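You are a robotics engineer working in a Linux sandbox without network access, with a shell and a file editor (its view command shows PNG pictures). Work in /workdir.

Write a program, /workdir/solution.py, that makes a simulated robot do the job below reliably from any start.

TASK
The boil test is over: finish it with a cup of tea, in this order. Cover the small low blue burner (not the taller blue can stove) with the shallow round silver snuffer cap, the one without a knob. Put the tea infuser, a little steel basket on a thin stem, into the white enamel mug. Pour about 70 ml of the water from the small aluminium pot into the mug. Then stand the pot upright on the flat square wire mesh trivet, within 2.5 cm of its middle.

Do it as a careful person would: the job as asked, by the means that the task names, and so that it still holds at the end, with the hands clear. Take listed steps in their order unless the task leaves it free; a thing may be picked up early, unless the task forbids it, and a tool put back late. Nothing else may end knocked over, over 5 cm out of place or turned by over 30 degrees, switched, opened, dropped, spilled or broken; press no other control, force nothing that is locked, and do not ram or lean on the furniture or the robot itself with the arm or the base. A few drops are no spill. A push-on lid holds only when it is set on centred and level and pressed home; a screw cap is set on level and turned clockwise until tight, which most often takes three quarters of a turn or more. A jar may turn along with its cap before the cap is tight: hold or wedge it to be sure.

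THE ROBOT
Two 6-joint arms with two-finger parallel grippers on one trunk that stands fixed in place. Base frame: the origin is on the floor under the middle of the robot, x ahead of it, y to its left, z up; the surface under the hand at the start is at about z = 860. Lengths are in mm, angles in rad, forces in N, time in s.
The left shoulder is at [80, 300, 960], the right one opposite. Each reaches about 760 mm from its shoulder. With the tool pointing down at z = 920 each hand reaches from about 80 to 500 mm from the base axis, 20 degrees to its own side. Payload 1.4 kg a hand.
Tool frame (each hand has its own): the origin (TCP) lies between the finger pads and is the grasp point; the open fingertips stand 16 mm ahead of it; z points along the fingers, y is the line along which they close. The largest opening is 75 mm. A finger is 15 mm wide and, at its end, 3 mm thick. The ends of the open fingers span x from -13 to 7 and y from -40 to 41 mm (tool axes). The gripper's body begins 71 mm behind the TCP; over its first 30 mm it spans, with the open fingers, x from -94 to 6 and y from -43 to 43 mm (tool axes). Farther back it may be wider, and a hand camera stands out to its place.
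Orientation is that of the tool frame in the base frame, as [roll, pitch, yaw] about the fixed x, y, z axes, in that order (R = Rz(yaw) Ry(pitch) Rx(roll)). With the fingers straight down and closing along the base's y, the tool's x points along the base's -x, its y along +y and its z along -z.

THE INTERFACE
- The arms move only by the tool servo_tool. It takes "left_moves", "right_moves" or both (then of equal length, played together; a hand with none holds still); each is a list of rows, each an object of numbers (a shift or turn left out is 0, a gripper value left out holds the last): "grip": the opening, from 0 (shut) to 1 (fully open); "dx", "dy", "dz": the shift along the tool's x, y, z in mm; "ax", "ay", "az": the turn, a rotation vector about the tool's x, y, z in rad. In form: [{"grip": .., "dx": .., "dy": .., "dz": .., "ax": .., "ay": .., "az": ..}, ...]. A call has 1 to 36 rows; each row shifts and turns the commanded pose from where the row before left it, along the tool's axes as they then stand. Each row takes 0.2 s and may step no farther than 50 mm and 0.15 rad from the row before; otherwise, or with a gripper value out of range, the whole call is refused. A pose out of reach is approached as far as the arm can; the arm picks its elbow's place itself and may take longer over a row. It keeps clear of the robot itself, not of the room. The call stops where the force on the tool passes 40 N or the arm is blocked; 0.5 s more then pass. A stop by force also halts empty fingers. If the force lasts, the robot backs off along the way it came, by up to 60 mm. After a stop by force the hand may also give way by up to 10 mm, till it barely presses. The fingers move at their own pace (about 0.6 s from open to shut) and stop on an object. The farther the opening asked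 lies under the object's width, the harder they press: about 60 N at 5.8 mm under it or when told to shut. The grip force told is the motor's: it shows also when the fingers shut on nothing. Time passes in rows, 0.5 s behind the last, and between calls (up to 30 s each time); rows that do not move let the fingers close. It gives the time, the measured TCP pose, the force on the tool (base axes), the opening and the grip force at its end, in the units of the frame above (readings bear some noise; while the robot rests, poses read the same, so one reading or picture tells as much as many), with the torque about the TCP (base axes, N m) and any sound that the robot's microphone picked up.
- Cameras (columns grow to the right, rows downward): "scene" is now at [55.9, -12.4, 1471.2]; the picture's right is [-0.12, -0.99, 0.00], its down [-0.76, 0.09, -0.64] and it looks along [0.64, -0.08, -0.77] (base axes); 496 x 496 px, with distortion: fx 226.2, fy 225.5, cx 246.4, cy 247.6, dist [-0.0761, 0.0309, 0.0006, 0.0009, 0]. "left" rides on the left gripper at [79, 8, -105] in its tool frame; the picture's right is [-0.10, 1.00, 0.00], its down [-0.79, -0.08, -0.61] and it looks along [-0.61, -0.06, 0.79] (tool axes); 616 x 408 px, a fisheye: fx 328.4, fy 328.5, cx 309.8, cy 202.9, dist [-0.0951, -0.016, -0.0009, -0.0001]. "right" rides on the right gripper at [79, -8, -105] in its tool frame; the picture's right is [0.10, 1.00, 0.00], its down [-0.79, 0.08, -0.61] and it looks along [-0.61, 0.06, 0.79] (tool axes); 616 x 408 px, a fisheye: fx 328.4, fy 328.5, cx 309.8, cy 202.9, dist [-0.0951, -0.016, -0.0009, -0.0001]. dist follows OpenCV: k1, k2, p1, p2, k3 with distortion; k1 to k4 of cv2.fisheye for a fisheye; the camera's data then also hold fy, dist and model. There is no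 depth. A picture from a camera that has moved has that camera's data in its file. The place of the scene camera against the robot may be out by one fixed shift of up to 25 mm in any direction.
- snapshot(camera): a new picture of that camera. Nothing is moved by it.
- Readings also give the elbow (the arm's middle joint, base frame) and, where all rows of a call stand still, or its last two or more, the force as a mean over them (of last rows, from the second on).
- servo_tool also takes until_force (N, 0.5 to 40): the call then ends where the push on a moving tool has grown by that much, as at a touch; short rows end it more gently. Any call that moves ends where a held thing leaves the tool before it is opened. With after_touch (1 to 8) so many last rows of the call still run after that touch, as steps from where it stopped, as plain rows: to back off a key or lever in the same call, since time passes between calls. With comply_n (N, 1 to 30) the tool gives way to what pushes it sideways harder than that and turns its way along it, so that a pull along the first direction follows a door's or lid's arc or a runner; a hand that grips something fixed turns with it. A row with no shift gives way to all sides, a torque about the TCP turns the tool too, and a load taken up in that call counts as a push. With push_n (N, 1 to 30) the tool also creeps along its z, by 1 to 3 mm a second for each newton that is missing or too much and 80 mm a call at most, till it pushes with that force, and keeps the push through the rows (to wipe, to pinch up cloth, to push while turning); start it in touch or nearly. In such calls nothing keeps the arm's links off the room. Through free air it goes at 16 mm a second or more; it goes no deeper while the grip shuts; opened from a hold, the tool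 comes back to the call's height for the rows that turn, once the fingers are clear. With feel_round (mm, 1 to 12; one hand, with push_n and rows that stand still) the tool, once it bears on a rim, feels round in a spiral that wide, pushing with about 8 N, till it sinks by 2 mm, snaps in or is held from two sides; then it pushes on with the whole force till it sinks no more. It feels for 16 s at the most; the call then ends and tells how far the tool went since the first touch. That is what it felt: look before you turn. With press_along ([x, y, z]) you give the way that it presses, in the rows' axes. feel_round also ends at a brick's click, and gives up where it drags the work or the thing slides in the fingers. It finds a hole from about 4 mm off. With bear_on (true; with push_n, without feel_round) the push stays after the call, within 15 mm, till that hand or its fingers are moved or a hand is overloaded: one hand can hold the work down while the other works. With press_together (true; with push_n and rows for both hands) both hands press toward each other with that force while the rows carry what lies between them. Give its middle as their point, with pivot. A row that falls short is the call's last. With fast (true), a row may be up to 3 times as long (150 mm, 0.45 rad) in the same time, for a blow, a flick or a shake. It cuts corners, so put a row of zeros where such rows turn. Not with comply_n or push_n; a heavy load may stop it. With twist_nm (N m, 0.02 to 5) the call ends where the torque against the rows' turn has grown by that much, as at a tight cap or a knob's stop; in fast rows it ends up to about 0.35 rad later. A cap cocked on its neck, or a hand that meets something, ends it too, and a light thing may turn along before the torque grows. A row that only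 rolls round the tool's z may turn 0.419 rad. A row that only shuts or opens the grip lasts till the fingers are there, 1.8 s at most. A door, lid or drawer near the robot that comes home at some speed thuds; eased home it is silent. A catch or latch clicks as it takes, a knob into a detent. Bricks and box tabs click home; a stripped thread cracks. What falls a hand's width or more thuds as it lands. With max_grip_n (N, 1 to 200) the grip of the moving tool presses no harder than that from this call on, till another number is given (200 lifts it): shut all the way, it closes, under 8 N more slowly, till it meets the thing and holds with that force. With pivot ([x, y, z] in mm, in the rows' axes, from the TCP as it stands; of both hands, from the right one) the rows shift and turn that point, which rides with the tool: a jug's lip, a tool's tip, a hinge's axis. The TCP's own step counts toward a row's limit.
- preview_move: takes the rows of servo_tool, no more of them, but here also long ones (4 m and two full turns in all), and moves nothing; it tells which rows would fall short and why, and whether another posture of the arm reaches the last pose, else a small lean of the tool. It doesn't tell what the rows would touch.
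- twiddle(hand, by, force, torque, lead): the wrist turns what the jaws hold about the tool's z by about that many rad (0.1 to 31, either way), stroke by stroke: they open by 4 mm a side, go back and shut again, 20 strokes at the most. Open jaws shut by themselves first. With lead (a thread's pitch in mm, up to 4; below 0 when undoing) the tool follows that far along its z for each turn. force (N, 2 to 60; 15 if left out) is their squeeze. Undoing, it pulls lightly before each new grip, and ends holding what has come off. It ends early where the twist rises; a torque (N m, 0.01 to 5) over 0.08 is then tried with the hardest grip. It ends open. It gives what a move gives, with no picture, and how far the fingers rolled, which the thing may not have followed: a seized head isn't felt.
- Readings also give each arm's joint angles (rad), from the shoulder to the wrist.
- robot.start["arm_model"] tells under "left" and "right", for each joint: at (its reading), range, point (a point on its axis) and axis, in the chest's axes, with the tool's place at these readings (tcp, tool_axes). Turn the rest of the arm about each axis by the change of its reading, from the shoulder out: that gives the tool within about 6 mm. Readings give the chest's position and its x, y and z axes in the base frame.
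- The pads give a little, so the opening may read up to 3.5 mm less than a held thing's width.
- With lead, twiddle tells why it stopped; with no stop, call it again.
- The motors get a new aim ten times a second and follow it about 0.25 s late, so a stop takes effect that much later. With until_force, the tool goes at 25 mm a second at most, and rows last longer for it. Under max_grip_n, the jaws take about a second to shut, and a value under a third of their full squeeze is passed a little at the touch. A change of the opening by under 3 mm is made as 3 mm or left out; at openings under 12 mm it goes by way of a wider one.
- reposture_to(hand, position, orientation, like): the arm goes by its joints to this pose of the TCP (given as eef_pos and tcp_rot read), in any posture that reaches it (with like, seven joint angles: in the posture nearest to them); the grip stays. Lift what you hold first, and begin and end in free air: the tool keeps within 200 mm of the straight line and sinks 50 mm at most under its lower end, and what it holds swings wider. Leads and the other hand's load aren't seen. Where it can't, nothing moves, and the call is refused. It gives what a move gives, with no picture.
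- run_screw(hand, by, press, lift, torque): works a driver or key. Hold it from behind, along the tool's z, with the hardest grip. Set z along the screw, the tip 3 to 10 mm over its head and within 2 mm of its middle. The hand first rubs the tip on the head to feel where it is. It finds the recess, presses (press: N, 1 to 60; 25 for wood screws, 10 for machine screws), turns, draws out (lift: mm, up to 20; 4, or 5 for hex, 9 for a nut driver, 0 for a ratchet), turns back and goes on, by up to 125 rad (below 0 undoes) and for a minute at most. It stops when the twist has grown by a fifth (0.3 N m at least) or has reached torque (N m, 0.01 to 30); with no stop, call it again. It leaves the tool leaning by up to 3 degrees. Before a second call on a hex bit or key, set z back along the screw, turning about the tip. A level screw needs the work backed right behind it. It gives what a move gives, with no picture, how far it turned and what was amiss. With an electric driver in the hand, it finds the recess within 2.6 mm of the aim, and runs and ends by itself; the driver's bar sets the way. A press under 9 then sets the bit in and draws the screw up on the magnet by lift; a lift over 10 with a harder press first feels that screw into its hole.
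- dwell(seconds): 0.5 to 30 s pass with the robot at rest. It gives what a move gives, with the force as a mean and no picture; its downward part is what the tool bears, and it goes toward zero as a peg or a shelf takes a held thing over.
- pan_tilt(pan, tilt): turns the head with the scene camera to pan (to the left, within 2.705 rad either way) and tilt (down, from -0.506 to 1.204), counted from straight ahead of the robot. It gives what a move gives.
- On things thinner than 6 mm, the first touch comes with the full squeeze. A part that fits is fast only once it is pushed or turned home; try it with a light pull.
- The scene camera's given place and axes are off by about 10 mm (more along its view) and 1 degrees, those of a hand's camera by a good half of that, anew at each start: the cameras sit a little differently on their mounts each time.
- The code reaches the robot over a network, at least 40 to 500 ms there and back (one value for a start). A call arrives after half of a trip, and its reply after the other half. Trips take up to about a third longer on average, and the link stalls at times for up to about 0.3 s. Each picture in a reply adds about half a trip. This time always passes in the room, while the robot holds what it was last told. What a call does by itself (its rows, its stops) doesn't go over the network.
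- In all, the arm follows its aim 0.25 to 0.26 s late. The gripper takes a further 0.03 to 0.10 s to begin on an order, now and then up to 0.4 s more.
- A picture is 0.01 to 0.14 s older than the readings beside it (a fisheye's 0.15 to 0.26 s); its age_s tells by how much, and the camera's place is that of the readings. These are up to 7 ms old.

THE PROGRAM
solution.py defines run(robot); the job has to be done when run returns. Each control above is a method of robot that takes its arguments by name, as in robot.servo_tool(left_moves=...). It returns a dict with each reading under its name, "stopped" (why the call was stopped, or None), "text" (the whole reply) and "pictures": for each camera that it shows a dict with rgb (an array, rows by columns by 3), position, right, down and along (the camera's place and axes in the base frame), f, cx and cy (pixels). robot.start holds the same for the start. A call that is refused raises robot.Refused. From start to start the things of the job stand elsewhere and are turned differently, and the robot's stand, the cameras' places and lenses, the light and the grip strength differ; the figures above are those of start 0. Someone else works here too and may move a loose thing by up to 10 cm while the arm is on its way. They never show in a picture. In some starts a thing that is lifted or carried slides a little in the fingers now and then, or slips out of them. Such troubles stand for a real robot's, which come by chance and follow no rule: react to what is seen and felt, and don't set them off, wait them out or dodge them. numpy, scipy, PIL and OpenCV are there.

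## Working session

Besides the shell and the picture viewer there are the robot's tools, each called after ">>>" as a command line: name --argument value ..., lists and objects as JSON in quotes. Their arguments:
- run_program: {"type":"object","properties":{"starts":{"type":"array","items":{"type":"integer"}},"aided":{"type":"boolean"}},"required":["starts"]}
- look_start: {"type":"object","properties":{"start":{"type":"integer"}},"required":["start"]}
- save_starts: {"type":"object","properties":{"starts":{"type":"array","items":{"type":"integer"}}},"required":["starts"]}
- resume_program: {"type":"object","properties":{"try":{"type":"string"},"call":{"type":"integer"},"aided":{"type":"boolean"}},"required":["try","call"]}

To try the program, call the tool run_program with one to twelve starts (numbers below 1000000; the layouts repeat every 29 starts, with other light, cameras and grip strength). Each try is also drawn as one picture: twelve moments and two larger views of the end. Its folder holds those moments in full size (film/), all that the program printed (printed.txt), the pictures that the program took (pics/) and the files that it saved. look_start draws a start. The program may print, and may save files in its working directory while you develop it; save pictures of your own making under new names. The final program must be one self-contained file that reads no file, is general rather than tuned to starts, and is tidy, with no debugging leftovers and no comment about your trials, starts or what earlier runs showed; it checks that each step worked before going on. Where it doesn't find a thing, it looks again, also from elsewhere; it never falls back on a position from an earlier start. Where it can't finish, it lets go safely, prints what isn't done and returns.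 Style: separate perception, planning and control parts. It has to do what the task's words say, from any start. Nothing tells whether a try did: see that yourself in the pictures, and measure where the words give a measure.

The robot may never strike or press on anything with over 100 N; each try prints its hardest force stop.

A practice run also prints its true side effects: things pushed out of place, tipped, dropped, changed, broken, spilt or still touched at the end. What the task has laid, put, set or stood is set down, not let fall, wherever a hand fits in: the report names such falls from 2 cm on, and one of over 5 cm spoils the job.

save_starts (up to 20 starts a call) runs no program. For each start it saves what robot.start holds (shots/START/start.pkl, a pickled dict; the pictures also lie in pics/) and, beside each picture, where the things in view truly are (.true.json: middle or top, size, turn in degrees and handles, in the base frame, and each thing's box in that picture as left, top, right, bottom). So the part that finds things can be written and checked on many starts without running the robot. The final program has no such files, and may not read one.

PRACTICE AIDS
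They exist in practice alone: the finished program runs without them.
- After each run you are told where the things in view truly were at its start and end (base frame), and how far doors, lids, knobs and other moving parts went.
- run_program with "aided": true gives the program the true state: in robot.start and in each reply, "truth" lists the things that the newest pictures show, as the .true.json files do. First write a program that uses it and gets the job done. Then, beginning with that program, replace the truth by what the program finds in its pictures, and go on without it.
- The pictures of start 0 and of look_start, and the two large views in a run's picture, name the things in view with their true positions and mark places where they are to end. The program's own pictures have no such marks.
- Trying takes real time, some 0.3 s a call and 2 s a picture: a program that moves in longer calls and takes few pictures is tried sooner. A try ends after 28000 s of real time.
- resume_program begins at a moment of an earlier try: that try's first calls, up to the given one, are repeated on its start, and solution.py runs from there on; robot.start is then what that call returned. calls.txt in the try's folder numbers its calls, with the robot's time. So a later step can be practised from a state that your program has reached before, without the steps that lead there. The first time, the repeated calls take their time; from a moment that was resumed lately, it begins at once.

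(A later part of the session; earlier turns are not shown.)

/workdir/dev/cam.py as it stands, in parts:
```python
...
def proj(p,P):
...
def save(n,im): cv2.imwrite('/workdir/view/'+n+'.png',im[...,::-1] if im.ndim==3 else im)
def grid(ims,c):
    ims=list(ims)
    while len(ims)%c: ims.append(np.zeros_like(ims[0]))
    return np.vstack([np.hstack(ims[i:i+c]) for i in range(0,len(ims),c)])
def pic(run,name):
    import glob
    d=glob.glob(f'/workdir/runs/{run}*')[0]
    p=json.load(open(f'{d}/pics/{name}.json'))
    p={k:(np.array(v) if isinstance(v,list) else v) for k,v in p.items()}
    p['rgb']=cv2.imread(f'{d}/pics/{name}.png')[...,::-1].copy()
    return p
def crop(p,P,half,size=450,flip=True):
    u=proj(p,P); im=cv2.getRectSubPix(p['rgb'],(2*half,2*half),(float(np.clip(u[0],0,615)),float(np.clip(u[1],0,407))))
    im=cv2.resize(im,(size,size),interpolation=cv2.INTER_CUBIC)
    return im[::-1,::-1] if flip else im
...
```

View /workdir/view/a.png

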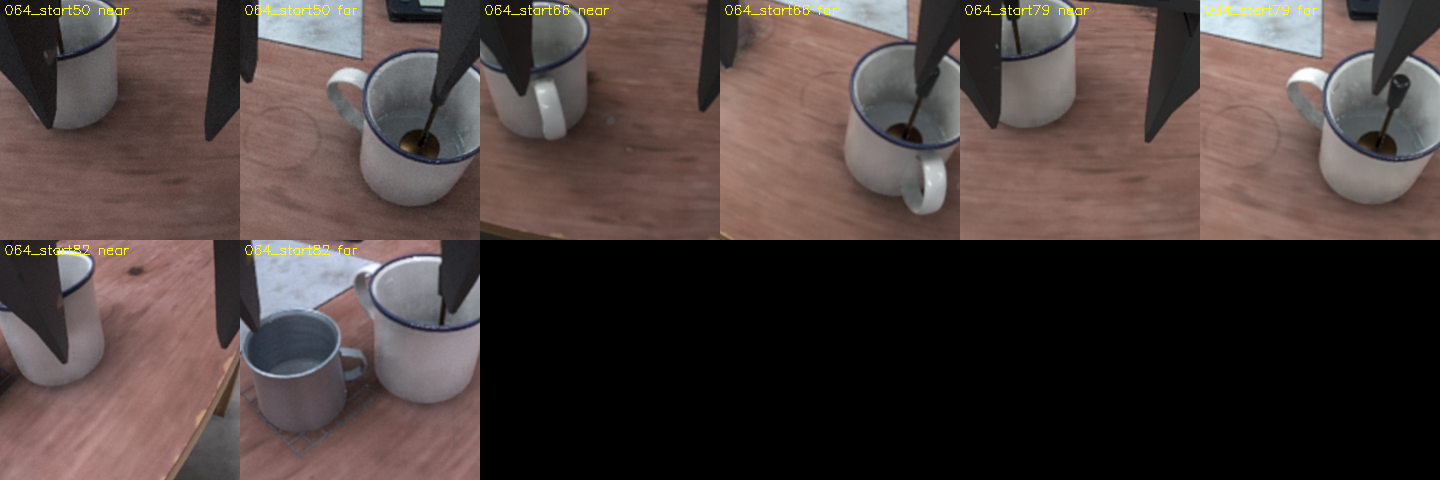

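```bash
cd /workdir/dev; cat src/7_job.py
```

```text
# ======================================================================================
# Control: looking, picking and placing
# ======================================================================================

class Hands:
    """The two arms at the bench; one works while the other waits at its side."""

    # Poses of the left hand (x, y, z, lean, swing, roll; angles in degrees); those of the right one are mirrored.
    PARK = (300, 430, 1060, 8, 0, 0)
    OVER_BARE_WOOD = [(400, 320, 1030, 0, 0, 0), (330, 240, 1030, 0, 30, 0), (300, 120, 1040, 0, 0, 0)]
    OVERVIEWS = [(350, 170, 1080, 2, 0, 0), (440, 20, 1030, 15, 20, -20)]
    FAR_VIEWS = [(590, 130, 1080, 30, -15, 15), (480, 250, 1140, 35, -20, 0), (560, 60, 1020, 35, 10, 10)]
    HANDLE_FORCE = 60

    def __init__(self, robot):
        self.robot, self.world = robot, World()
        self.bench = BenchMap(dict(scene=np.r_[[14.0] * 3, [0.7 * DEG] * 3],
                                   left=Kinematics.ERROR_SPREADS, right=Kinematics.ERROR_SPREADS))
        chest = np.array(robot.start["chest position"])
        self.arms = {side: Arm(robot, ArmModel(side, Kinematics(robot.start["arm_model"][side], chest), self.bench))
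                     for side in ("left", "right")}
        self.arm = self.arms["left"]
        self.first_hold = None  # how the load sat in the fingers when they shut
        self.rest = None        # where it is stood if something goes wrong

    @property
    def planner(self):
        return Planner(self.arm.model, self.world.at, [self.arm.load.shape] if self.arm.load else [])

    def planners(self):
        return [Planner(arm.model, self.world.at) for arm in self.arms.values()]

    # ---- moving

    def travel(self, pose):
        self.arm.sag = np.zeros(6)
        self.arm.follow(self.planner.swing(self.arm.pose, pose))

    def go(self, station):
        x, y, z, lean, swing, roll = station
        sign = self.arm.sign
        self.travel(self.arm.model.easy_pose([x, y * sign, z], lean * DEG, swing * sign * DEG, roll * sign * DEG))

    def use(self, side):
        if side != self.arm.side:
            self.go(self.PARK)
            self.arm = self.arms[side]

    def route_to(self, pose):
        route = self.planner.route(self.arm.pose, pose, self.arm.load)
        if route is None:
            raise Setback(f"there is no clear way for the {self.arm.load.shape.name}")
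        return route

    def carry(self, route):
        self.arm.follow(route, 85)
        self.check_grip()

    # ---- looking

    def prepare(self):
        """Learns where the cameras and hands truly are, and finds the things."""
        for side in self.arms:
            self.use(side)
            start = self.arm.pose.pos
            self.arm.follow([self.arm.model.easy_pose(start + UP * rise) for rise in range(20, 130, 20)], 80)
            found = []
            for station in self.OVER_BARE_WOOD:
                self.go(station)
                found.append(find_mount(self.arm.picture(), self.arm.read, self.arm.gap))
                print("mount", side, round(found[-1][0], 2), found[-1][1].pos)  #DEV
                if found[-1][0] > 0.85:
                    break
            self.arm.model.mount = max(found, key=lambda one: one[0])[1]
        self.use("left")
        self.bench.add(self.bench.balance(View("scene", self.robot.snapshot(camera="scene")["pictures"]["scene"])))
        DEV.view(self.bench.tops[0].view)  #DEV
        views = self.survey(self.OVERVIEWS + self.FAR_VIEWS)
        for side in self.arms: print("belief", side, (self.bench.belief[side][0][:19] / DEG).round(2))  #DEV
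        for shape in (MUG, POT, BURNER, CAP, INFUSER, TRIVET):
            if not self.world.search(shape, views):
                self.search(shape)
        self.bench.note_clutter(self.world.at)

    def located_view(self):
        view = self.arm.look()
        ok = self.bench.locate(view)  #DEV
        print(f" v{len(DEV.views) - 1}", self.arm.side, ok, *view.info)  #DEV
        return view  #DEV
        self.bench.locate(view)
        return view

    def survey(self, stations):
        views = []
        for side, station in product(sorted(self.arms, key=self.arm.side.__ne__), stations):
            self.use(side)
            self.go(station)
            views.append(self.located_view())
        return views

    def search(self, shape):
        for stations in (self.OVERVIEWS, self.OVER_BARE_WOOD + self.FAR_VIEWS[1:]):
            if self.world.search(shape, self.survey(stations)):
                return
        raise Trouble(f"the {shape.name} isn't to be seen")

    def observe(self, view):
        """Brings the things' places up to date; gives those that the view shows."""
        held = self.arm.load and self.arm.load.shape
        seen = [shape for shape in self.world.loose()
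                if shape is not held and self.world.track(shape, view, near=160 if held else 300)]
        print(f"  v{len(DEV.views) - 1}", " | ".join(DEV.tracks)); DEV.tracks.clear()  #DEV
        return seen

    def close_view(self, shape, **angles):
        """A view from above of the thing's place, by the nearer hand that can take one; None if neither can."""
        def effort(one):
            return apart(one.model.kin.base, place) + 120 * (one.model is not self.arm.model)

        place = self.world.at[shape].apply(UP * shape.height / 2)
        for planner in sorted(self.planners(), key=effort):
            pose = planner.viewpoint(place, np.hypot(shape.radius, shape.height / 2), **angles)
            if pose:
                self.use(planner.model.side)
                self.travel(pose)
                return self.located_view()
        return None

    def inspect(self, shape):
        """Finds the thing anew from close by, and gives that view."""
        for _ in range(4):
            supposed = self.world.at[shape]
            view = self.close_view(shape)
            if view is None:
                raise Trouble(f"the {shape.name} is too far away")
            if shape not in self.observe(view):
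                self.search(shape)
            elif apart(self.world.at[shape].pos, supposed.pos) < 15:
                self.world.doubtful.discard(shape)
                return view
        raise Trouble(f"the {shape.name} can't be made out")

    def glance(self):
        self.go(self.OVERVIEWS[0])
        self.observe(self.arm.look())

    # ---- handling

    def check_grip(self):
        if all(abs(self.arm.gap - width) > 6 for width in GRASP_STYLES[self.arm.load.shape].widths):
            raise Setback(f"the {self.arm.load.shape.name} isn't in the hand")

    def check_load(self):
        """Measures how the load sits in the fingers; gives the view."""
        arm, shape = self.arm, self.arm.load.shape
        view = arm.look()
        self.check_grip()
        supposed = arm.pose @ arm.load.pose
        fit, seen = shape.pinpoint(view.whole(), supposed, hinge=arm.pose.R[:, 1])
        print(f"  v{len(DEV.views) - 1} load {fit:.2f} gap {arm.gap}", ((seen - supposed).reshape(2, 3) @ arm.pose.R / [[1], [DEG]]).round(1).ravel()[:5], DEV.cmp(shape, seen))  #DEV
        if fit > World.SEEN:
            arm.load = Load(shape, arm.pose.inverse() @ seen)
        self.world.at[shape] = arm.pose @ arm.load.pose
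        return view

    def check_hold(self):
        """A load that has slid down to the fingertips mustn't go high; it is to be stood nearby and taken anew."""
        load = self.arm.load
        if load.held_at > max(self.first_hold.held_at + 7, load.shape.height - 6):
            self.rest = self.planner.refuge(load, self.rest)
            raise Setback(f"the {load.shape.name} has slid in the fingers")

    def confirm(self, target):
        """Measures the load and what is under it in one view."""
        view, supposed = self.check_load(), self.world.at[target]
        fit, seen = target.pinpoint(self.world.unhidden(view, target), supposed)
        print(f"  confirm {fit:.2f}", seen.pos - supposed.pos, DEV.cmp(target, seen))  #DEV
        if fit < World.SEEN or np.linalg.norm(seen.pos - supposed.pos) > 16:
            self.world.doubtful.add(target)
            raise Setback(f"the {target.name} isn't under the {self.arm.load.shape.name}")
        return seen

    def pick(self, shape, planner, tool):
        self.use(planner.model.side)
        arm, supposed = self.arm, self.world.at[shape]
        print(f"pick {shape.name} c{DEV.calls} {arm.side} lean {np.arccos(-tool.z[2]) / DEG:.0f} swing {wrap(bearing(tool.z) - planner.model.outward(tool.pos)) / DEG:.0f}", DEV.plan)  #DEV
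        ready = planner.backed_off(tool)
        self.travel(ready)
        arm.arrive(ready, within=3)
        view = arm.look()
        fit, seen = shape.pinpoint(view, supposed)
        print(f"  v{len(DEV.views) - 1} ready {fit:.2f}", seen.pos - supposed.pos, DEV.cmp(shape, seen))  #DEV
        if fit < World.SEEN or np.linalg.norm(seen.pos - supposed.pos) > 11:
            self.observe(view)
            raise Setback(f"the {shape.name} isn't where it was")
        tool = tool.shifted(seen.pos - supposed.pos)
        arm.arrive(tool.shifted(-22 * tool.z))
        arm.arrive(tool)
        by_handle = apart(tool.pos, seen.pos) > shape.radius
        arm.grip(0, self.HANDLE_FORCE if by_handle else GRASP_STYLES[shape].force)
        print("  shut", arm.gap, (arm.pose - tool)[:3], "lag", (arm.command - arm.read)[:3], DEV.cmp(shape, seen))  #DEV
        held = arm.pose.inverse() @ seen
        self.first_hold, self.rest = Load(shape, Pose(held.pos * [1, 0, 1], held.R)), seen
        self.lift(tool)

    def lift(self, tool):
        self.arm.load = self.first_hold
        self.check_grip()
        self.arm.settle(self.planner.drawn_in(tool.shifted(15 * UP)) or tool, within=4)

    def lookout(self, route, view, target):
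        """How many poses along a route to halt for a look: close to the target, where it shows past the load."""
        arm, place = self.arm, self.world.at[target]
        view = view.without(*arm.load.shape.outlines(view, arm.pose @ arm.load.pose))
        gaps = np.array([apart(tool.pos, place.pos) for tool in route]) - target.radius - arm.load.shape.radius
        sights = np.array([target.in_sight(view, arm.pose @ tool.inverse() @ place) for tool in route])
        worth = (gaps > 30) * (0.2 + (sights > 0.65) * np.minimum(sights, 0.85) - np.abs(gaps - 60) / 1000)
        return np.r_[0, worth].argmax()

    def bring_to(self, target, pose_at_target):
        """Carries the load to a pose that depends on the target's place, following the target if it is moved."""
        view = self.check_load()
        for _ in range(4):
            supposed, route = self.world.at[target], self.route_to(pose_at_target())
            halt = self.lookout(route, view, target)
            print("  route", halt, len(route))  #DEV
            for leg in filter(None, (route[:halt], route[halt:])):
                if target is MUG:
                    self.check_hold()
                self.carry(leg)
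                self.arm.settle(leg[-1], within=3)
                view = self.check_load()
                if target not in self.observe(view) and self.world.in_sight(target, view) > 0.7:
                    raise Setback(f"the {target.name} isn't where it was")
                if apart(self.world.at[target].pos, supposed.pos) > 10:
                    break
            else:
                return
        raise Setback(f"the {target.name} doesn't stay in its place")

    def over(self, foot):
        planner, arm = self.planner, self.arm
        for margin in EASY + TIGHT + [LEAST]:
            above = planner.first_with_route(arm.pose, planner.over(arm.load, foot, margin), arm.load)
            if above:
                return above
        raise Setback(f"the {arm.load.shape.name} can't be set down there as it is held")

    def lower(self, foot):
        """Lowers the load, as it is turned, till it stands at the place under it; tells if it got all the way down."""
        arm = self.arm
        upright = turn(UP * bearing((arm.pose @ arm.load.pose).R[:, 0]))
        tool = self.planner.standing(arm.load, Pose(foot, upright), TIGHT[-1])
        descent = GRASP_STYLES[arm.load.shape].descent
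        for height in (descent - 8, 10):
            arm.arrive(tool.shifted(UP * height), speed=40)
        arm.settle(tool.shifted(-UP), tries=4, speed=25)
        print("  down", (arm.pose - tool)[:3], "lag", (arm.command - arm.read)[:3])  #DEV
        return arm.pose.pos[2] - tool.pos[2] < 4.5

    def release(self, floor):
        arm = self.arm
        self.world.at[arm.load.shape] = (arm.pose @ arm.load.pose).levelled(floor)
        arm.load = None
        arm.follow([arm.pose])
        arm.grip(arm.gap + 15)
        arm.follow([self.planner.backed_off(arm.pose) or arm.pose], 50)
        arm.grip(OPENING)

    def put_down(self, foot):
        self.check_load()
        self.carry(self.route_to(self.over(foot)))
        self.check_load()
        self.lower(foot)
        self.release(foot[2])

    def level(self):
        """Turns a tipped load upright."""
        arm = self.arm
        axis = (arm.pose @ arm.load.pose).z
        if axis[2] < np.cos(15 * DEG):
            arm.follow([arm.pose + np.r_[18 * UP, unit(np.cross(axis, UP)) * np.arccos(axis[2])]], 110)

    def let_go(self):
        """Stands what the hand still holds on the bench."""
        arm, load = self.arm, self.arm.load
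        if load:
            self.world.doubtful.add(load.shape)
            arm.play([arm.command] * 3)
            if arm.holding:
                self.level()
                tool, planner = load.tool_for(self.rest), self.planner
                if apart(arm.pose.pos, tool.pos) > 10:
                    arm.follow(planner.route(arm.pose, tool, load) or planner.high_route(arm.pose, tool, load), 60)
                arm.settle(tool, tries=3)
            self.release(load.shape.floor)
        elif arm.gap < OPENING - 3:
            arm.grip(OPENING)

    def take(self, shape, goals, also_movable=()):
        """Picks a thing up so that it can be taken to a goal; where that is hard, first makes it easier to get at."""
        for moves_left in (2, 1, 0):
            self.inspect(shape)
            movable = [*also_movable, shape] if moves_left else []
            taken, choice, foot = plan_taking(self.planners(), shape, goals, movable)
            if foot is not None: print("shift", taken.name, foot)  #DEV
            self.pick(taken, *choice)
            if foot is None:
                return
            self.put_down(foot)


# ======================================================================================
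# Control: the job
# ======================================================================================

class Job:
    """Each step does its work and then checks it; one that hasn't worked raises Setback and is begun again."""

    WANTED, TOO_LITTLE = 70.0, 59.0
    TRIES = 8
    CAP_SEAT, MUG_FLOOR = 8.0, 3.5
    # The hand's swing and roll, in degrees, for looking into the pot.
    POT_VIEWS = [(0, 0), (35, -90), (-35, 90), (0, 90), (0, -90), (20, 0), (-20, 0), (18, -90), (-18, 90)]

    def __init__(self, robot):
        self.hands = Hands(robot)
        self.world, self.at = self.hands.world, self.hands.world.at
        self.poured, self.before_pour = 0.0, None

    def attempt(self, step):
        for tries_left in reversed(range(self.TRIES)):
            try:
                self.hands.let_go()
                for shape in filter(self.world.doubtful.__contains__, self.world.loose()):
                    self.hands.inspect(shape)
                return step()
            except Setback as setback:
                print("SETBACK", DEV.calls, setback)  #DEV
                if not tries_left:
                    raise
                print(f"Trying again: {setback}")

    def snuff(self):
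        def seat():
            return self.at[BURNER].pos + UP * self.CAP_SEAT

        hands = self.hands
        hands.take(CAP, goals_at(seat()), also_movable=[INFUSER])
        for _ in range(3):
            hands.bring_to(BURNER, lambda: hands.over(seat()))
            burner = hands.confirm(BURNER)
            self.at[BURNER] = burner.levelled(BURNER.floor)
            if hands.lower(burner.pos + UP * self.CAP_SEAT):
                break
            hands.lift(hands.arm.pose)
        hands.release(seat()[2])
        uncovered = self.world.track(BURNER, hands.inspect(CAP), sight=0)
        print("  END", self.at[CAP].pos - self.at[BURNER].pos, DEV.tracks.pop(), DEV.say("cap"), DEV.say("burner"))  #DEV
        if uncovered or apart(self.at[CAP].pos, self.at[BURNER].pos) > CAP.radius:
            raise Setback("the cap isn't on the burner")
        self.world.join(BURNER, CAP)

    def infuse(self):
        def seat():
            return self.at[MUG].pos + UP * self.MUG_FLOOR + out_of_stream

        hands = self.hands
        hands.glance()
        pouring = choose_grasp(hands.planners(), POT, self.can_serve(75 * DEG), EASY)
        out_of_stream = -14 * heading((pouring[0] if pouring else hands.arms["right"]).model.outward(self.at[MUG].pos))
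        hands.take(INFUSER, goals_at(seat()))
        hands.bring_to(MUG, lambda: hands.over(seat()))
        hands.lower(seat())
        hands.release(seat()[2])
        view = hands.inspect(MUG)
        fit, seen = STEM.find([view], self.at[MUG].pos + UP * self.MUG_FLOOR, MUG.radius - INFUSER.radius)
        print(f"  END {fit:.2f}", DEV.say("infuser"), DEV.say("mug"))  #DEV
        if fit < World.SEEN:
            raise Setback("the infuser isn't in the mug")
        self.at[INFUSER] = seen
        self.world.join(INFUSER, MUG)

    def trivet_top(self):
        return self.at[TRIVET].pos + UP * TRIVET.height

    def can_serve(self, tilt):
        """The goals for a pot that is first to be tipped so far over the mug."""
        def goals(planner, load, margin):
            ends = list(islice(planner.over(load, self.trivet_top(), margin), 2))
            return ends if ends and (not tilt or any(planner.pours(load, tilt, margin.reach))) else []
        return goals

    def measure_pot(self):
        """The volume in the pot, or None if no two views agree on it; also finds its handle, and the trivet.

        A flat view gives the level best, but it takes a steep one to see the little that is left after a pour.
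        """
        full = self.before_pour is None and not self.poured
        steepest = (37 if full else 55) * DEG
        views, volumes, agreed = [self.hands.inspect(POT)], [], False
        for view in filter(None, (self.hands.close_view(POT, swing=swing * DEG, roll=roll * DEG, steepest=steepest)
                                  for swing, roll in self.POT_VIEWS)):
            views.append(view)
            if full:
                self.at[POT] = POT.with_handle(views, self.at[POT])
            volumes += filter(None, [Water.measure(view, POT.pinpoint(view, self.at[POT])[1])])
            agreed = sum(abs(volume - np.median(volumes)) < 4 for volume in volumes) > 1
            if len(volumes) > 2 and agreed:
                break
        print("  water", len(views) - 1, np.round(volumes), end="")  #DEV
        print(" handle", round(bearing(self.at[POT].R[:, 0]) / DEG) - 120, DEV.say("pot"))  #DEV
        on_trivet = apart(self.at[POT].pos, self.at[TRIVET].pos) < TRIVET.radius
        if on_trivet and not self.world.track(TRIVET, views[0], sight=0):
            raise Setback("the trivet isn't under the pot")
        if on_trivet: print("  END", DEV.tracks.pop(), self.at[POT].pos - self.at[TRIVET].pos, DEV.say("trivet"))  #DEV
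        return float(np.median(volumes)) if agreed else None

    def pour(self, volume, last_tilt):
        def best():
            for spare_reach in (18, LEAST.reach):
                for one in hands.planner.pours(arm.load, last_tilt, spare_reach):
                    return one
            raise Setback("the pot can't be poured as it is held")

        hands, arm = self.hands, self.hands.arm
        first_tilt, flowing_tilt = (Water.tilt_keeping(volume, head) for head in (-8, 8))
        hands.bring_to(MUG, lambda: best().tool(0))
        hands.check_hold()
        plan = best()
        print(f"pour c{DEV.calls} {first_tilt / DEG:.1f} {last_tilt / DEG:.1f} way {bearing(plan.way) / DEG:.0f} hand {bearing(plan.tool(0).z) / DEG:.0f} cost {DEV.pour_cost}")  #DEV
        DEV.way = plan.way  #DEV
        hands.carry(hands.route_to(plan.tool(0)))
        arm.follow([plan.tool(tilt) for tilt in np.linspace(0, first_tilt, 6)], 60)
        arm.settle(plan.tool(first_tilt))
        mug = hands.confirm(MUG)
        things = {**self.at, MUG: mug, INFUSER: self.at[INFUSER].shifted(mug.pos - self.at[MUG].pos)}
        hands.check_hold()
        plan = Pour(Planner(arm.model, things, [POT]), arm.load, plan.upright, plan.way)
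        arm.settle(plan.tool(first_tilt))
        self.before_pour = volume
        arm.play([arm.aim(tool) for tool in plan.stroke(first_tilt, flowing_tilt, last_tilt)], fast=True)
        hands.level()

    def serve(self):
        """Pours what is still missing and stands the pot on the trivet, till both are seen to be done."""
        hands = self.hands
        for _ in range(4):
            volume = self.measure_pot()
            if self.before_pour is not None:
                if volume is None:
                    print("The water left in the pot can't be made out; the amount is reckoned from the pot's tilt")
                self.poured = self.WANTED if volume is None else self.poured + self.before_pour - volume
                print("  POURED", self.poured)  #DEV
                self.before_pour = None
            enough = self.poured > self.TOO_LITTLE
            if enough and apart(self.at[POT].pos, self.at[TRIVET].pos) < 16:
                DEV.tag = "after"; [(hands.travel(hands.planner.viewpoint(self.at[MUG].pos + k * DEV.way * 70, 110) or hands.arm.pose), hands.arm.look()) for k in (-1, 1)]  #DEV
                return
            if not enough and volume is None:
                raise Setback("the water in the pot can't be made out")
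            tilt = 0 if enough else Water.tilt_keeping(volume + self.poured - self.WANTED)
            hands.take(POT, self.can_serve(tilt))
            if tilt:
                self.pour(volume, tilt)
            hands.bring_to(TRIVET, lambda: hands.over(self.trivet_top()))
            hands.lower(self.trivet_top())
            hands.release(self.trivet_top()[2])
        raise Trouble(f"{self.poured:.0f} ml are poured")


def run(robot):
    job = Job(robot)
    DEV.job = job  #DEV
    steps = [("find the things", job.hands.prepare),
             ("cover the burner", job.snuff),
             ("put the infuser into the mug", job.infuse),
             ("pour the water and stand the pot on the trivet", job.serve)]
    try:
        while steps:
            DEV.tag = steps[0][0][:5]; print("==", steps[0][0], DEV.calls, DEV.t)  #DEV
            job.attempt(steps[0][1])
            steps.pop(0)
        print(f"Done, with about {job.poured:.0f} ml in the mug")
    except Exception as trouble:
        print(f"Not done: {'; '.join(name for name, _ in steps)} ({trouble})")
    for _ in range(3):
        try:
            job.hands.let_go()
            return job.hands.go(Hands.PARK)
        except Exception as trouble:
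            print(f"The hands aren't clear yet ({trouble})")
_run = run  #DEV
def run(robot): DEV.run(_run, robot)  #DEV
```

```bash
cd /workdir; python3 - <<'E'
from PIL import Image, ImageDraw
import glob
fs=[f'runs/066_start231/pics/{n:03d}_right.png' for n in (80,86,91,93,111,114)]
W=Image.new('RGB',(616*3,408*2))
for i,f in enumerate(fs):
    im=Image.open(f).convert('RGB'); ImageDraw.Draw(im).text((4,4),f[-14:],fill='yellow')
    W.paste(im,(616*(i%3),408*(i//3)))
W.save('view/b.png')
E
```

```text
(no output)
```

View /workdir/view/b.png

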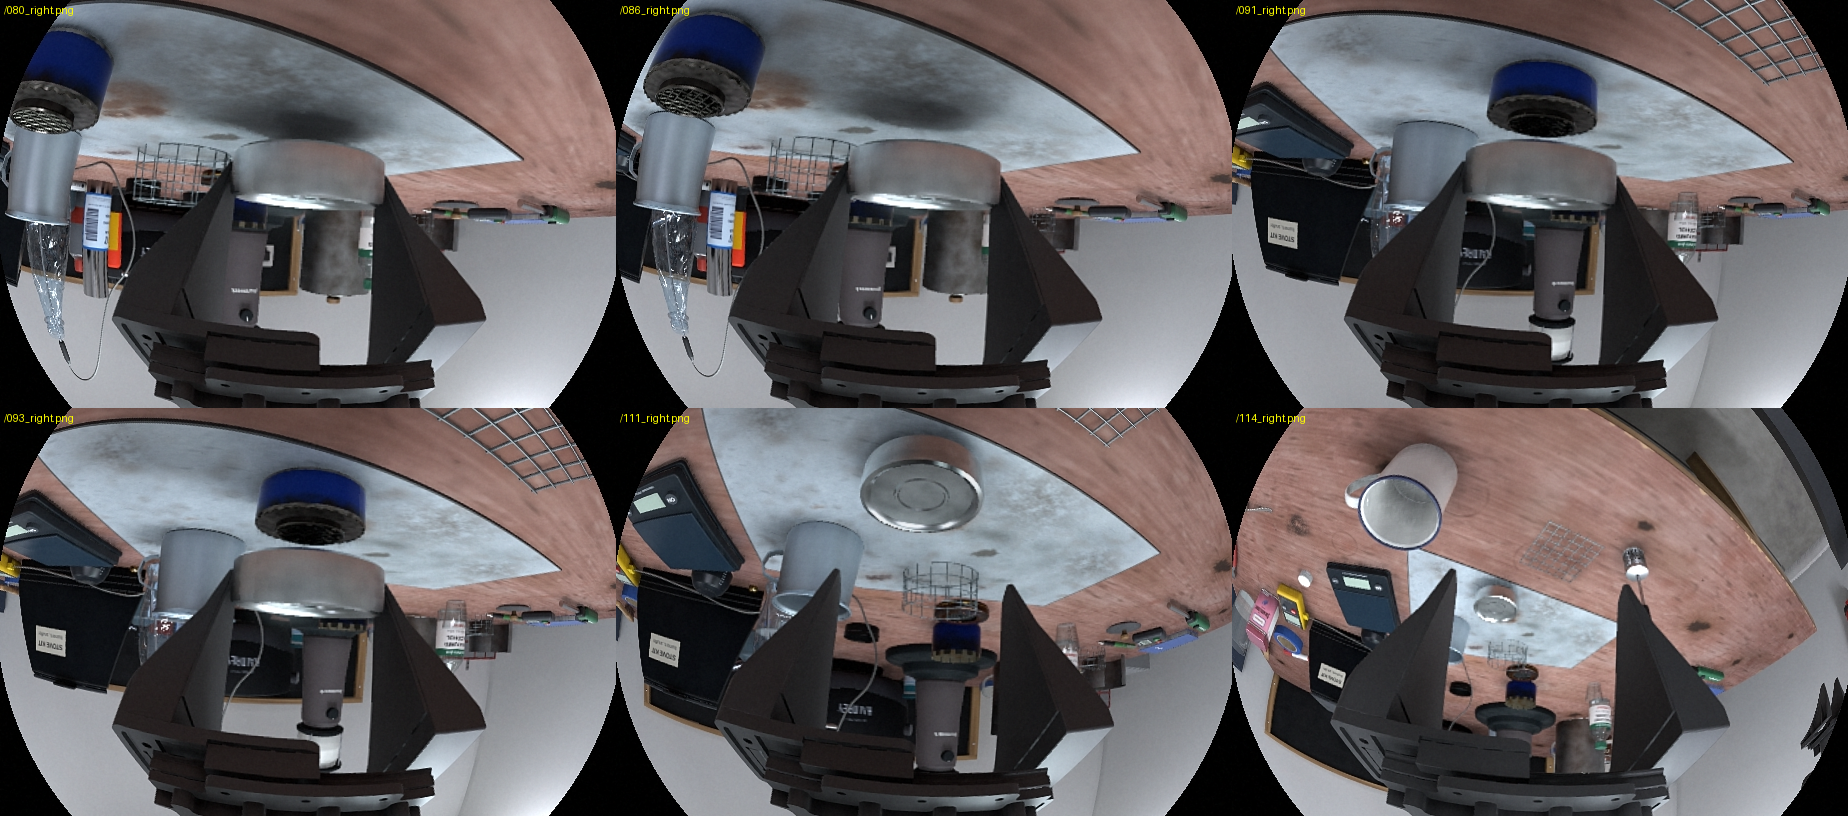

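```bash
cd /workdir; cat dev/cam.py | head -40; cat runs/066_start231/pics/111_right.json | head -c 900; echo; python3 - <<'E'
import json,glob,numpy as np,cv2
from PIL import Image, ImageDraw
P=np.array([608,-102,878.])
out=[]
for f in sorted(glob.glob('runs/066_start231/pics/*_right.json')):
    n=int(f.split('/')[-1][:3])
    if n<111: continue
    d=json.load(open(f))
    v=P-np.array(d['position']); c=np.array([v@d['right'],v@d['down'],v@d['along']])
    if c[2]<=0: continue
    K=np.array([[d['f'],0,d['cx']],[0,d.get('fy',d['f']),d['cy']],[0,0,1]])
    uv=cv2.fisheye.projectPoints(c.reshape(1,1,3),np.zeros(3),np.zeros(3),K,np.array(d['dist']))[0].ravel()
    if 40<uv[0]<576 and 20<uv[1]<388:
        el=np.degrees(np.arcsin(-v[2]/np.linalg.norm(v)))
        out.append((el,n,uv,np.linalg.norm(v)))
out.sort(key=lambda o:o[0])
W=Image.new('RGB',(300*5,300*2))
for i,(el,n,uv,dist) in enumerate(out[:10]):
    r=int(330*75/dist)
    im=Image.open(f'runs/066_start231/pics/{n:03d}_right.png').convert('RGB').crop((int(uv[0])-r,int(uv[1])-r,int(uv[0])+r,int(uv[1])+r)).resize((300,300),Image.LANCZOS).rotate(180)
    ImageDraw.Draw(im).text((4,4),f'{n} el {el:.0f} d {dist:.0f}',fill='yellow')
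    W.paste(im,(300*(i%5),300*(i//5)))
W.save('view/b.png')
E
```

```text
import numpy as np, cv2, pickle, json
def proj(p,P):
    P=np.asarray(P,float)
    d=P-np.asarray(p['position'])
    x=d@np.asarray(p['right']);y=d@np.asarray(p['down']);z=d@np.asarray(p['along'])
    k=p.get('dist',[0]*5); fy=p.get('fy',p['f'])
    if p.get('model')=='fisheye':
        r=np.hypot(x,y)+1e-9; th=np.arctan2(r,z); t2=th*th
        td=th*(1+t2*(k[0]+t2*(k[1]+t2*(k[2]+t2*k[3]))))
        a=x/r*td;b=y/r*td
    else:
        x=x/z;y=y/z;r2=x*x+y*y
        g=1+r2*(k[0]+r2*(k[1]+r2*k[4]))
        a=x*g+2*k[2]*x*y+k[3]*(r2+2*x*x); b=y*g+k[2]*(r2+2*y*y)+2*k[3]*x*y
    return np.stack([p['cx']+p['f']*a,p['cy']+fy*b],-1)
def ortho(p,z=860,xr=(300,900),yr=(-450,450),res=1.0):
    xs=np.arange(xr[1],xr[0],-res);ys=np.arange(yr[1],yr[0],-res)
    X,Y=np.meshgrid(xs,ys,indexing='ij')
    uv=proj(p,np.stack([X,Y,np.full_like(X,z)],-1)).astype(np.float32)
    return cv2.remap(p['rgb'],uv[...,0],uv[...,1],cv2.INTER_CUBIC)
def start(s): return pickle.load(open(f'/workdir/shots/{s}/start.pkl','rb'))
def truth(s):
    T={}
    for c in ['scene','left','right']:
        for t in json.load(open(f'/workdir/shots/{s}/pics/000_{c}.true.json'))['things']: T.setdefault(t['name'],t)
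    return T
def save(n,im): cv2.imwrite('/workdir/view/'+n+'.png',im[...,::-1] if im.ndim==3 else im)
def grid(ims,c):
    ims=list(ims)
    while len(ims)%c: ims.append(np.zeros_like(ims[0]))
    return np.vstack([np.hstack(ims[i:i+c]) for i in range(0,len(ims),c)])
def pic(run,name):
    import glob
    d=glob.glob(f'/workdir/runs/{run}*')[0]
    p=json.load(open(f'{d}/pics/{name}.json'))
    p={k:(np.array(v) if isinstance(v,list) else v) for k,v in p.items()}
    p['rgb']=cv2.imread(f'{d}/pics/{name}.png')[...,::-1].copy()
    return p
def crop(p,P,half,size=450,flip=True):
    u=proj(p,P); im=cv2.getRectSubPix(p['rgb'],(2*half,2*half),(float(np.clip(u[0],0,615)),float(np.clip(u[1],0,407))))
{"position": [487.0, -152.8, 993.6], "right": [-0.4319, 0.8989, -0.074], "down": [0.2416, 0.1944, 0.9507], "along": [0.869, 0.3927, -0.3012], "f": 328.4, "cx": 309.8, "cy": 202.9, "fy": 328.5, "dist": [-0.0951, -0.016, -0.0009, -0.0001], "model": "fisheye", "age_s": 0.211}
```

View /workdir/view/b.png

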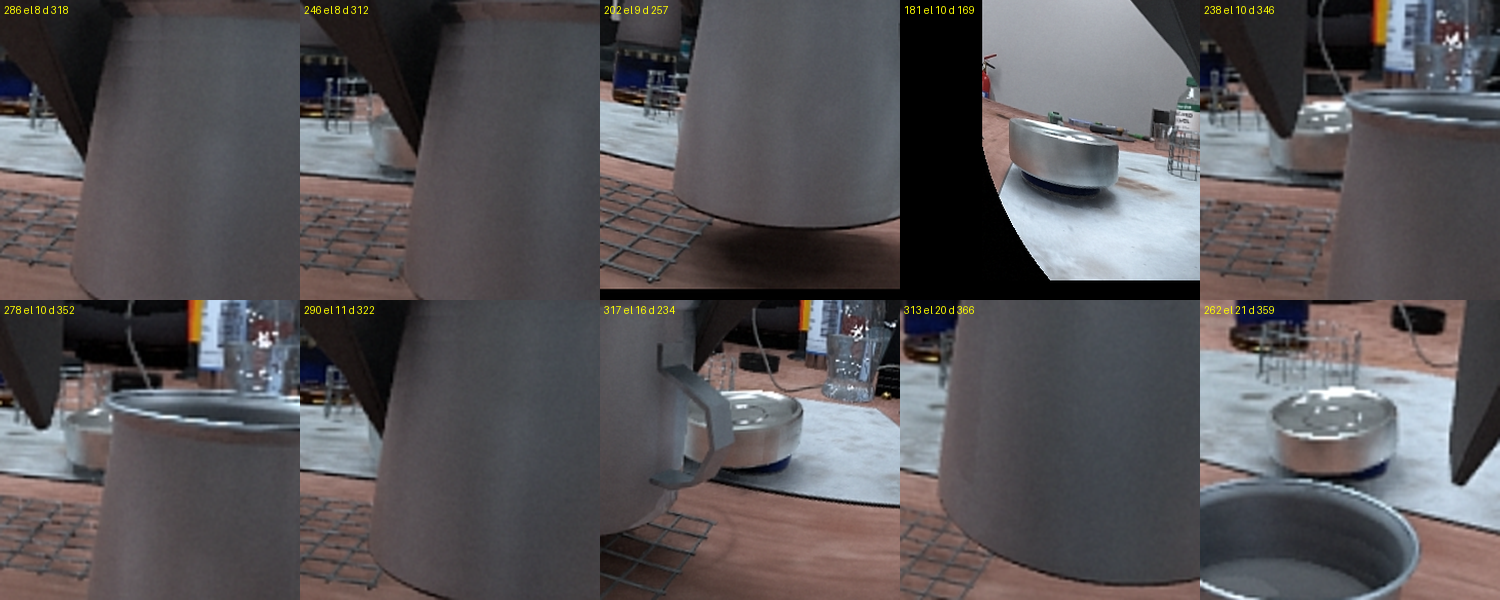

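```bash
cd /workdir/dev; ls src; grep -n "CAP\b\|BURNER\b" src/*.py | grep -v 7_job | cut -c1-200; sed -n '/^class Shape/,/^class /p' src/*.py | head -230
```

```text
1_base.py
2_view.py
3_things.py
4_kin.py
5_plan.py
6_arm.py
7_job.py
devtools.py
src/3_things.py:252:CAP = Shape("snuffer cap", SHEET_Z, [(32.3, 0, 19)],
src/3_things.py:255:BURNER = Shape("burner", SHEET_Z, [(24.5, 0, 22)],
src/5_plan.py:327:    CAP: GraspStyle(leans=(20, 60), best_lean=38, force=20, widths=(63,), descent=28,
src/devtools.py:41:        J=Job(robot);H=J.hands;P=lambda p:p and Pose(np.array(p[0]),np.array(p[1]));B={S.name:S for S in(CAP,BURNER,POT,MUG,INFUSER,TRIVET)}
class Shape:
    """A round thing. Its pose is that of its foot, with z along its axis and x toward its handle."""

    name: str
    floor: float    # the height of what it stands on at first
    body: list      # cylinders (radius, from height, to height)
    lines: list     # the edges that it shows
    colours: list   # colour classes, each with the points that have it
    handle: list = ()  # its handle's middle line (radius, height)

    LEAST_TIP = 5 * DEG  # one view can't tell a smaller one from none

    @property
    def radius(self):
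        return self.body[0][0]

    @property
    def height(self):
        return self.body[-1][2]

    def outlines(self, view, pose):
        for radius, low, high in self.body:
            rings = facing(np.vstack([arc(radius, low), arc(radius, high)]), view, pose.pos[None], pose.z)
            yield cv2.convexHull(view.project(rings[0]).astype(np.float32))[:, 0]

    def in_sight(self, view, pose):
        return self.edge_fit(view, pose.pos[None], pose.z)[1][0]

    def colour_fit(self, view, feet, axes):
        fit = 1.0
        for name, points in self.colours:
            pixels = view.project(facing(points, view, feet, axes))
            seen = sample(view.clear, pixels)
            share = ((sample(view.cues.classes[name], pixels) * seen).sum(1) + 0.3) / (seen.sum(1) + 0.6)
            fit = fit * (0.1 + 0.9 * share)
        return fit ** 0.5

    def edge_fit(self, view, feet, axes, sigma=1.0, power=1.0):
        parts = [edges_along(view, facing(line, view, feet, axes), sigma, power) for line in self.lines]
        along, seen = (np.hstack(part) for part in zip(*parts))
        return (along * seen).mean(1) / np.maximum(seen.mean(1), 0.75), seen.mean(1)

    def fit(self, views, feet, axes=UP):
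        """The fit of each supposed foot and axis, over the views that show it."""
        axes = np.broadcast_to(axes, feet.shape)
        corners = np.vstack([*sides(self.radius, 0, self.height, 1), [0, 0, self.height / 2]])
        total, weight = np.zeros(len(feet)), np.zeros(len(feet))
        for view in views:
            sight = sample(view.clear, view.project(facing(corners, view, feet, axes))).mean(1) > 0.55
            if not sight.any():
                continue
            colour = np.zeros(len(feet))
            colour[sight] = self.colour_fit(view, feet[sight], axes[sight])
            sigmas = view.edge_width(feet)
            for sigma in np.unique(sigmas[colour > 0.35]):
                some = (colour > 0.35) & (sigmas == sigma)
                total[some] += colour[some] * self.edge_fit(view, feet[some], axes[some], float(sigma))[0]
            weight += sight
        return total / np.maximum(weight, np.sqrt(len(views)))

    def find(self, views, centre, reach):
        """The fit and pose of the best standing place within reach of a centre."""
        span = np.arange(-reach, reach + 1, 3.5)
        feet = centre + lattice(span, span, [0])
        feet = feet[on_bench(feet)]
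        foot, fit = climb(lambda f: self.fit(views, f), feet[self.fit(views, feet).argmax()], [2, 2, 0], 3)
        return fit, Pose(foot, np.eye(3))

    def pinpoint(self, view, pose, hinge=None):
        """The fit and pose that one close view gives near a supposed pose.

        A thing in the hand can't have moved along the hinge, the line between the pads, but may have tipped about it.
        """
        middle = pose.apply(UP * self.height / 2)
        ray = unit(middle - view.pose.pos)
        side = unit(np.cross(ray, pose.z)) if hinge is None else hinge
        basis = np.array([side, np.cross(side, ray), ray])
        spacing = np.array([1, 1, 3, 0 if hinge is None else 3 * DEG])
        if hinge is None:
            counts, likely, doubt = (10, 10, 2, 0), (12, 12, 12, 1), 0.15
        else:
            counts, likely, doubt = (2, 24, 5, 9), (4, 8, 8, 12 * DEG), 0.35

        def placed(steps):
            axes = Rotation.from_rotvec(steps[:, 3:] * side).apply(pose.z)
            return middle + steps[:, :3] @ basis - axes * self.height / 2, axes

        def score(steps, sigma=0.8):
            surprise = np.linalg.norm(steps / likely, axis=1) ** 2
            trust = 1 - doubt * surprise / (1 + surprise) - 0.05 * (steps[:, 3] != 0)
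            return self.edge_fit(view, *placed(steps), sigma, 0.65)[0] * trust

        grid = lattice(*(np.arange(-n, n + 1) for n in counts)) * spacing
        starts = [np.zeros(4), *grid[score(grid, 1.5).argsort()[-6:]]]
        best, _ = max((climb(score, start, spacing / 2, 3) for start in starts), key=lambda one: one[1])
        if 0 < abs(best[3]) < self.LEAST_TIP:
            best, _ = climb(score, best * [1, 1, 1, 0], spacing * [1, 1, 1, 0], 4)
        feet, axes = placed(best[None])
        fit = self.edge_fit(view, feet, axes, 1.5)[0] * (self.colour_fit(view, feet, axes) if hinge is None else 0.85)
        return fit[0], Pose(feet[0], turn(best[3] * side) @ pose.R)

    def with_handle(self, views, pose):
        """The pose turned to where the views show the handle, or else to where the thing hides it."""
        bearings = np.arange(-180, 180, 3) * DEG
        radius, height = np.transpose(self.handle)
        lines = pose.pos + heading(bearings)[:, None] * radius[:, None] + height[:, None] * UP
        evidence, hidden = np.zeros(len(bearings)), np.ones(len(bearings))
        for view in views:
            along, seen = edges_along(view, lines, float(view.edge_width(pose.pos)))
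            beside = edges_along(view.without(*self.outlines(view, pose), margin=1), lines, 1.0)[1]
            in_front = heading(bearings) @ (view.pose.pos - pose.pos) > 1.5 * self.radius
            shown = np.where(in_front[:, None], seen, beside)
            evidence += ((along - 0.22) * shown).mean(1)
            hidden *= 1 - shown.mean(1)
        evidence += 0.33 * gaussian_filter1d(hidden, 5, mode="wrap")
        self.__dict__['ev'] = evidence  #DEV
        return Pose(pose.pos, turn(UP * bearings[gaussian_filter1d(evidence, 1.5, mode="wrap").argmax()]))


class Mesh:
```

```bash
cd /workdir; python3 - <<'E'
from PIL import Image
import json,numpy as np,sys
sys.path.insert(0,'dev')
from cam import *
ims=[]
for n in (181,317,262,259,256,111):
    p=pic('066_start231',f'{n:03d}_right')
    u=proj(p,[608,-102,878.]); d=np.linalg.norm(p['position']-[608,-102,878.])
    r=int(330*65/d)
    im=cv2.getRectSubPix(p['rgb'],(2*r,2*r),(float(u[0]),float(u[1])))
    ims.append(cv2.resize(im,(480,480),interpolation=cv2.INTER_CUBIC)[::-1,::-1])
save('b',grid(ims,3))
E
```

```text
(no output)
```

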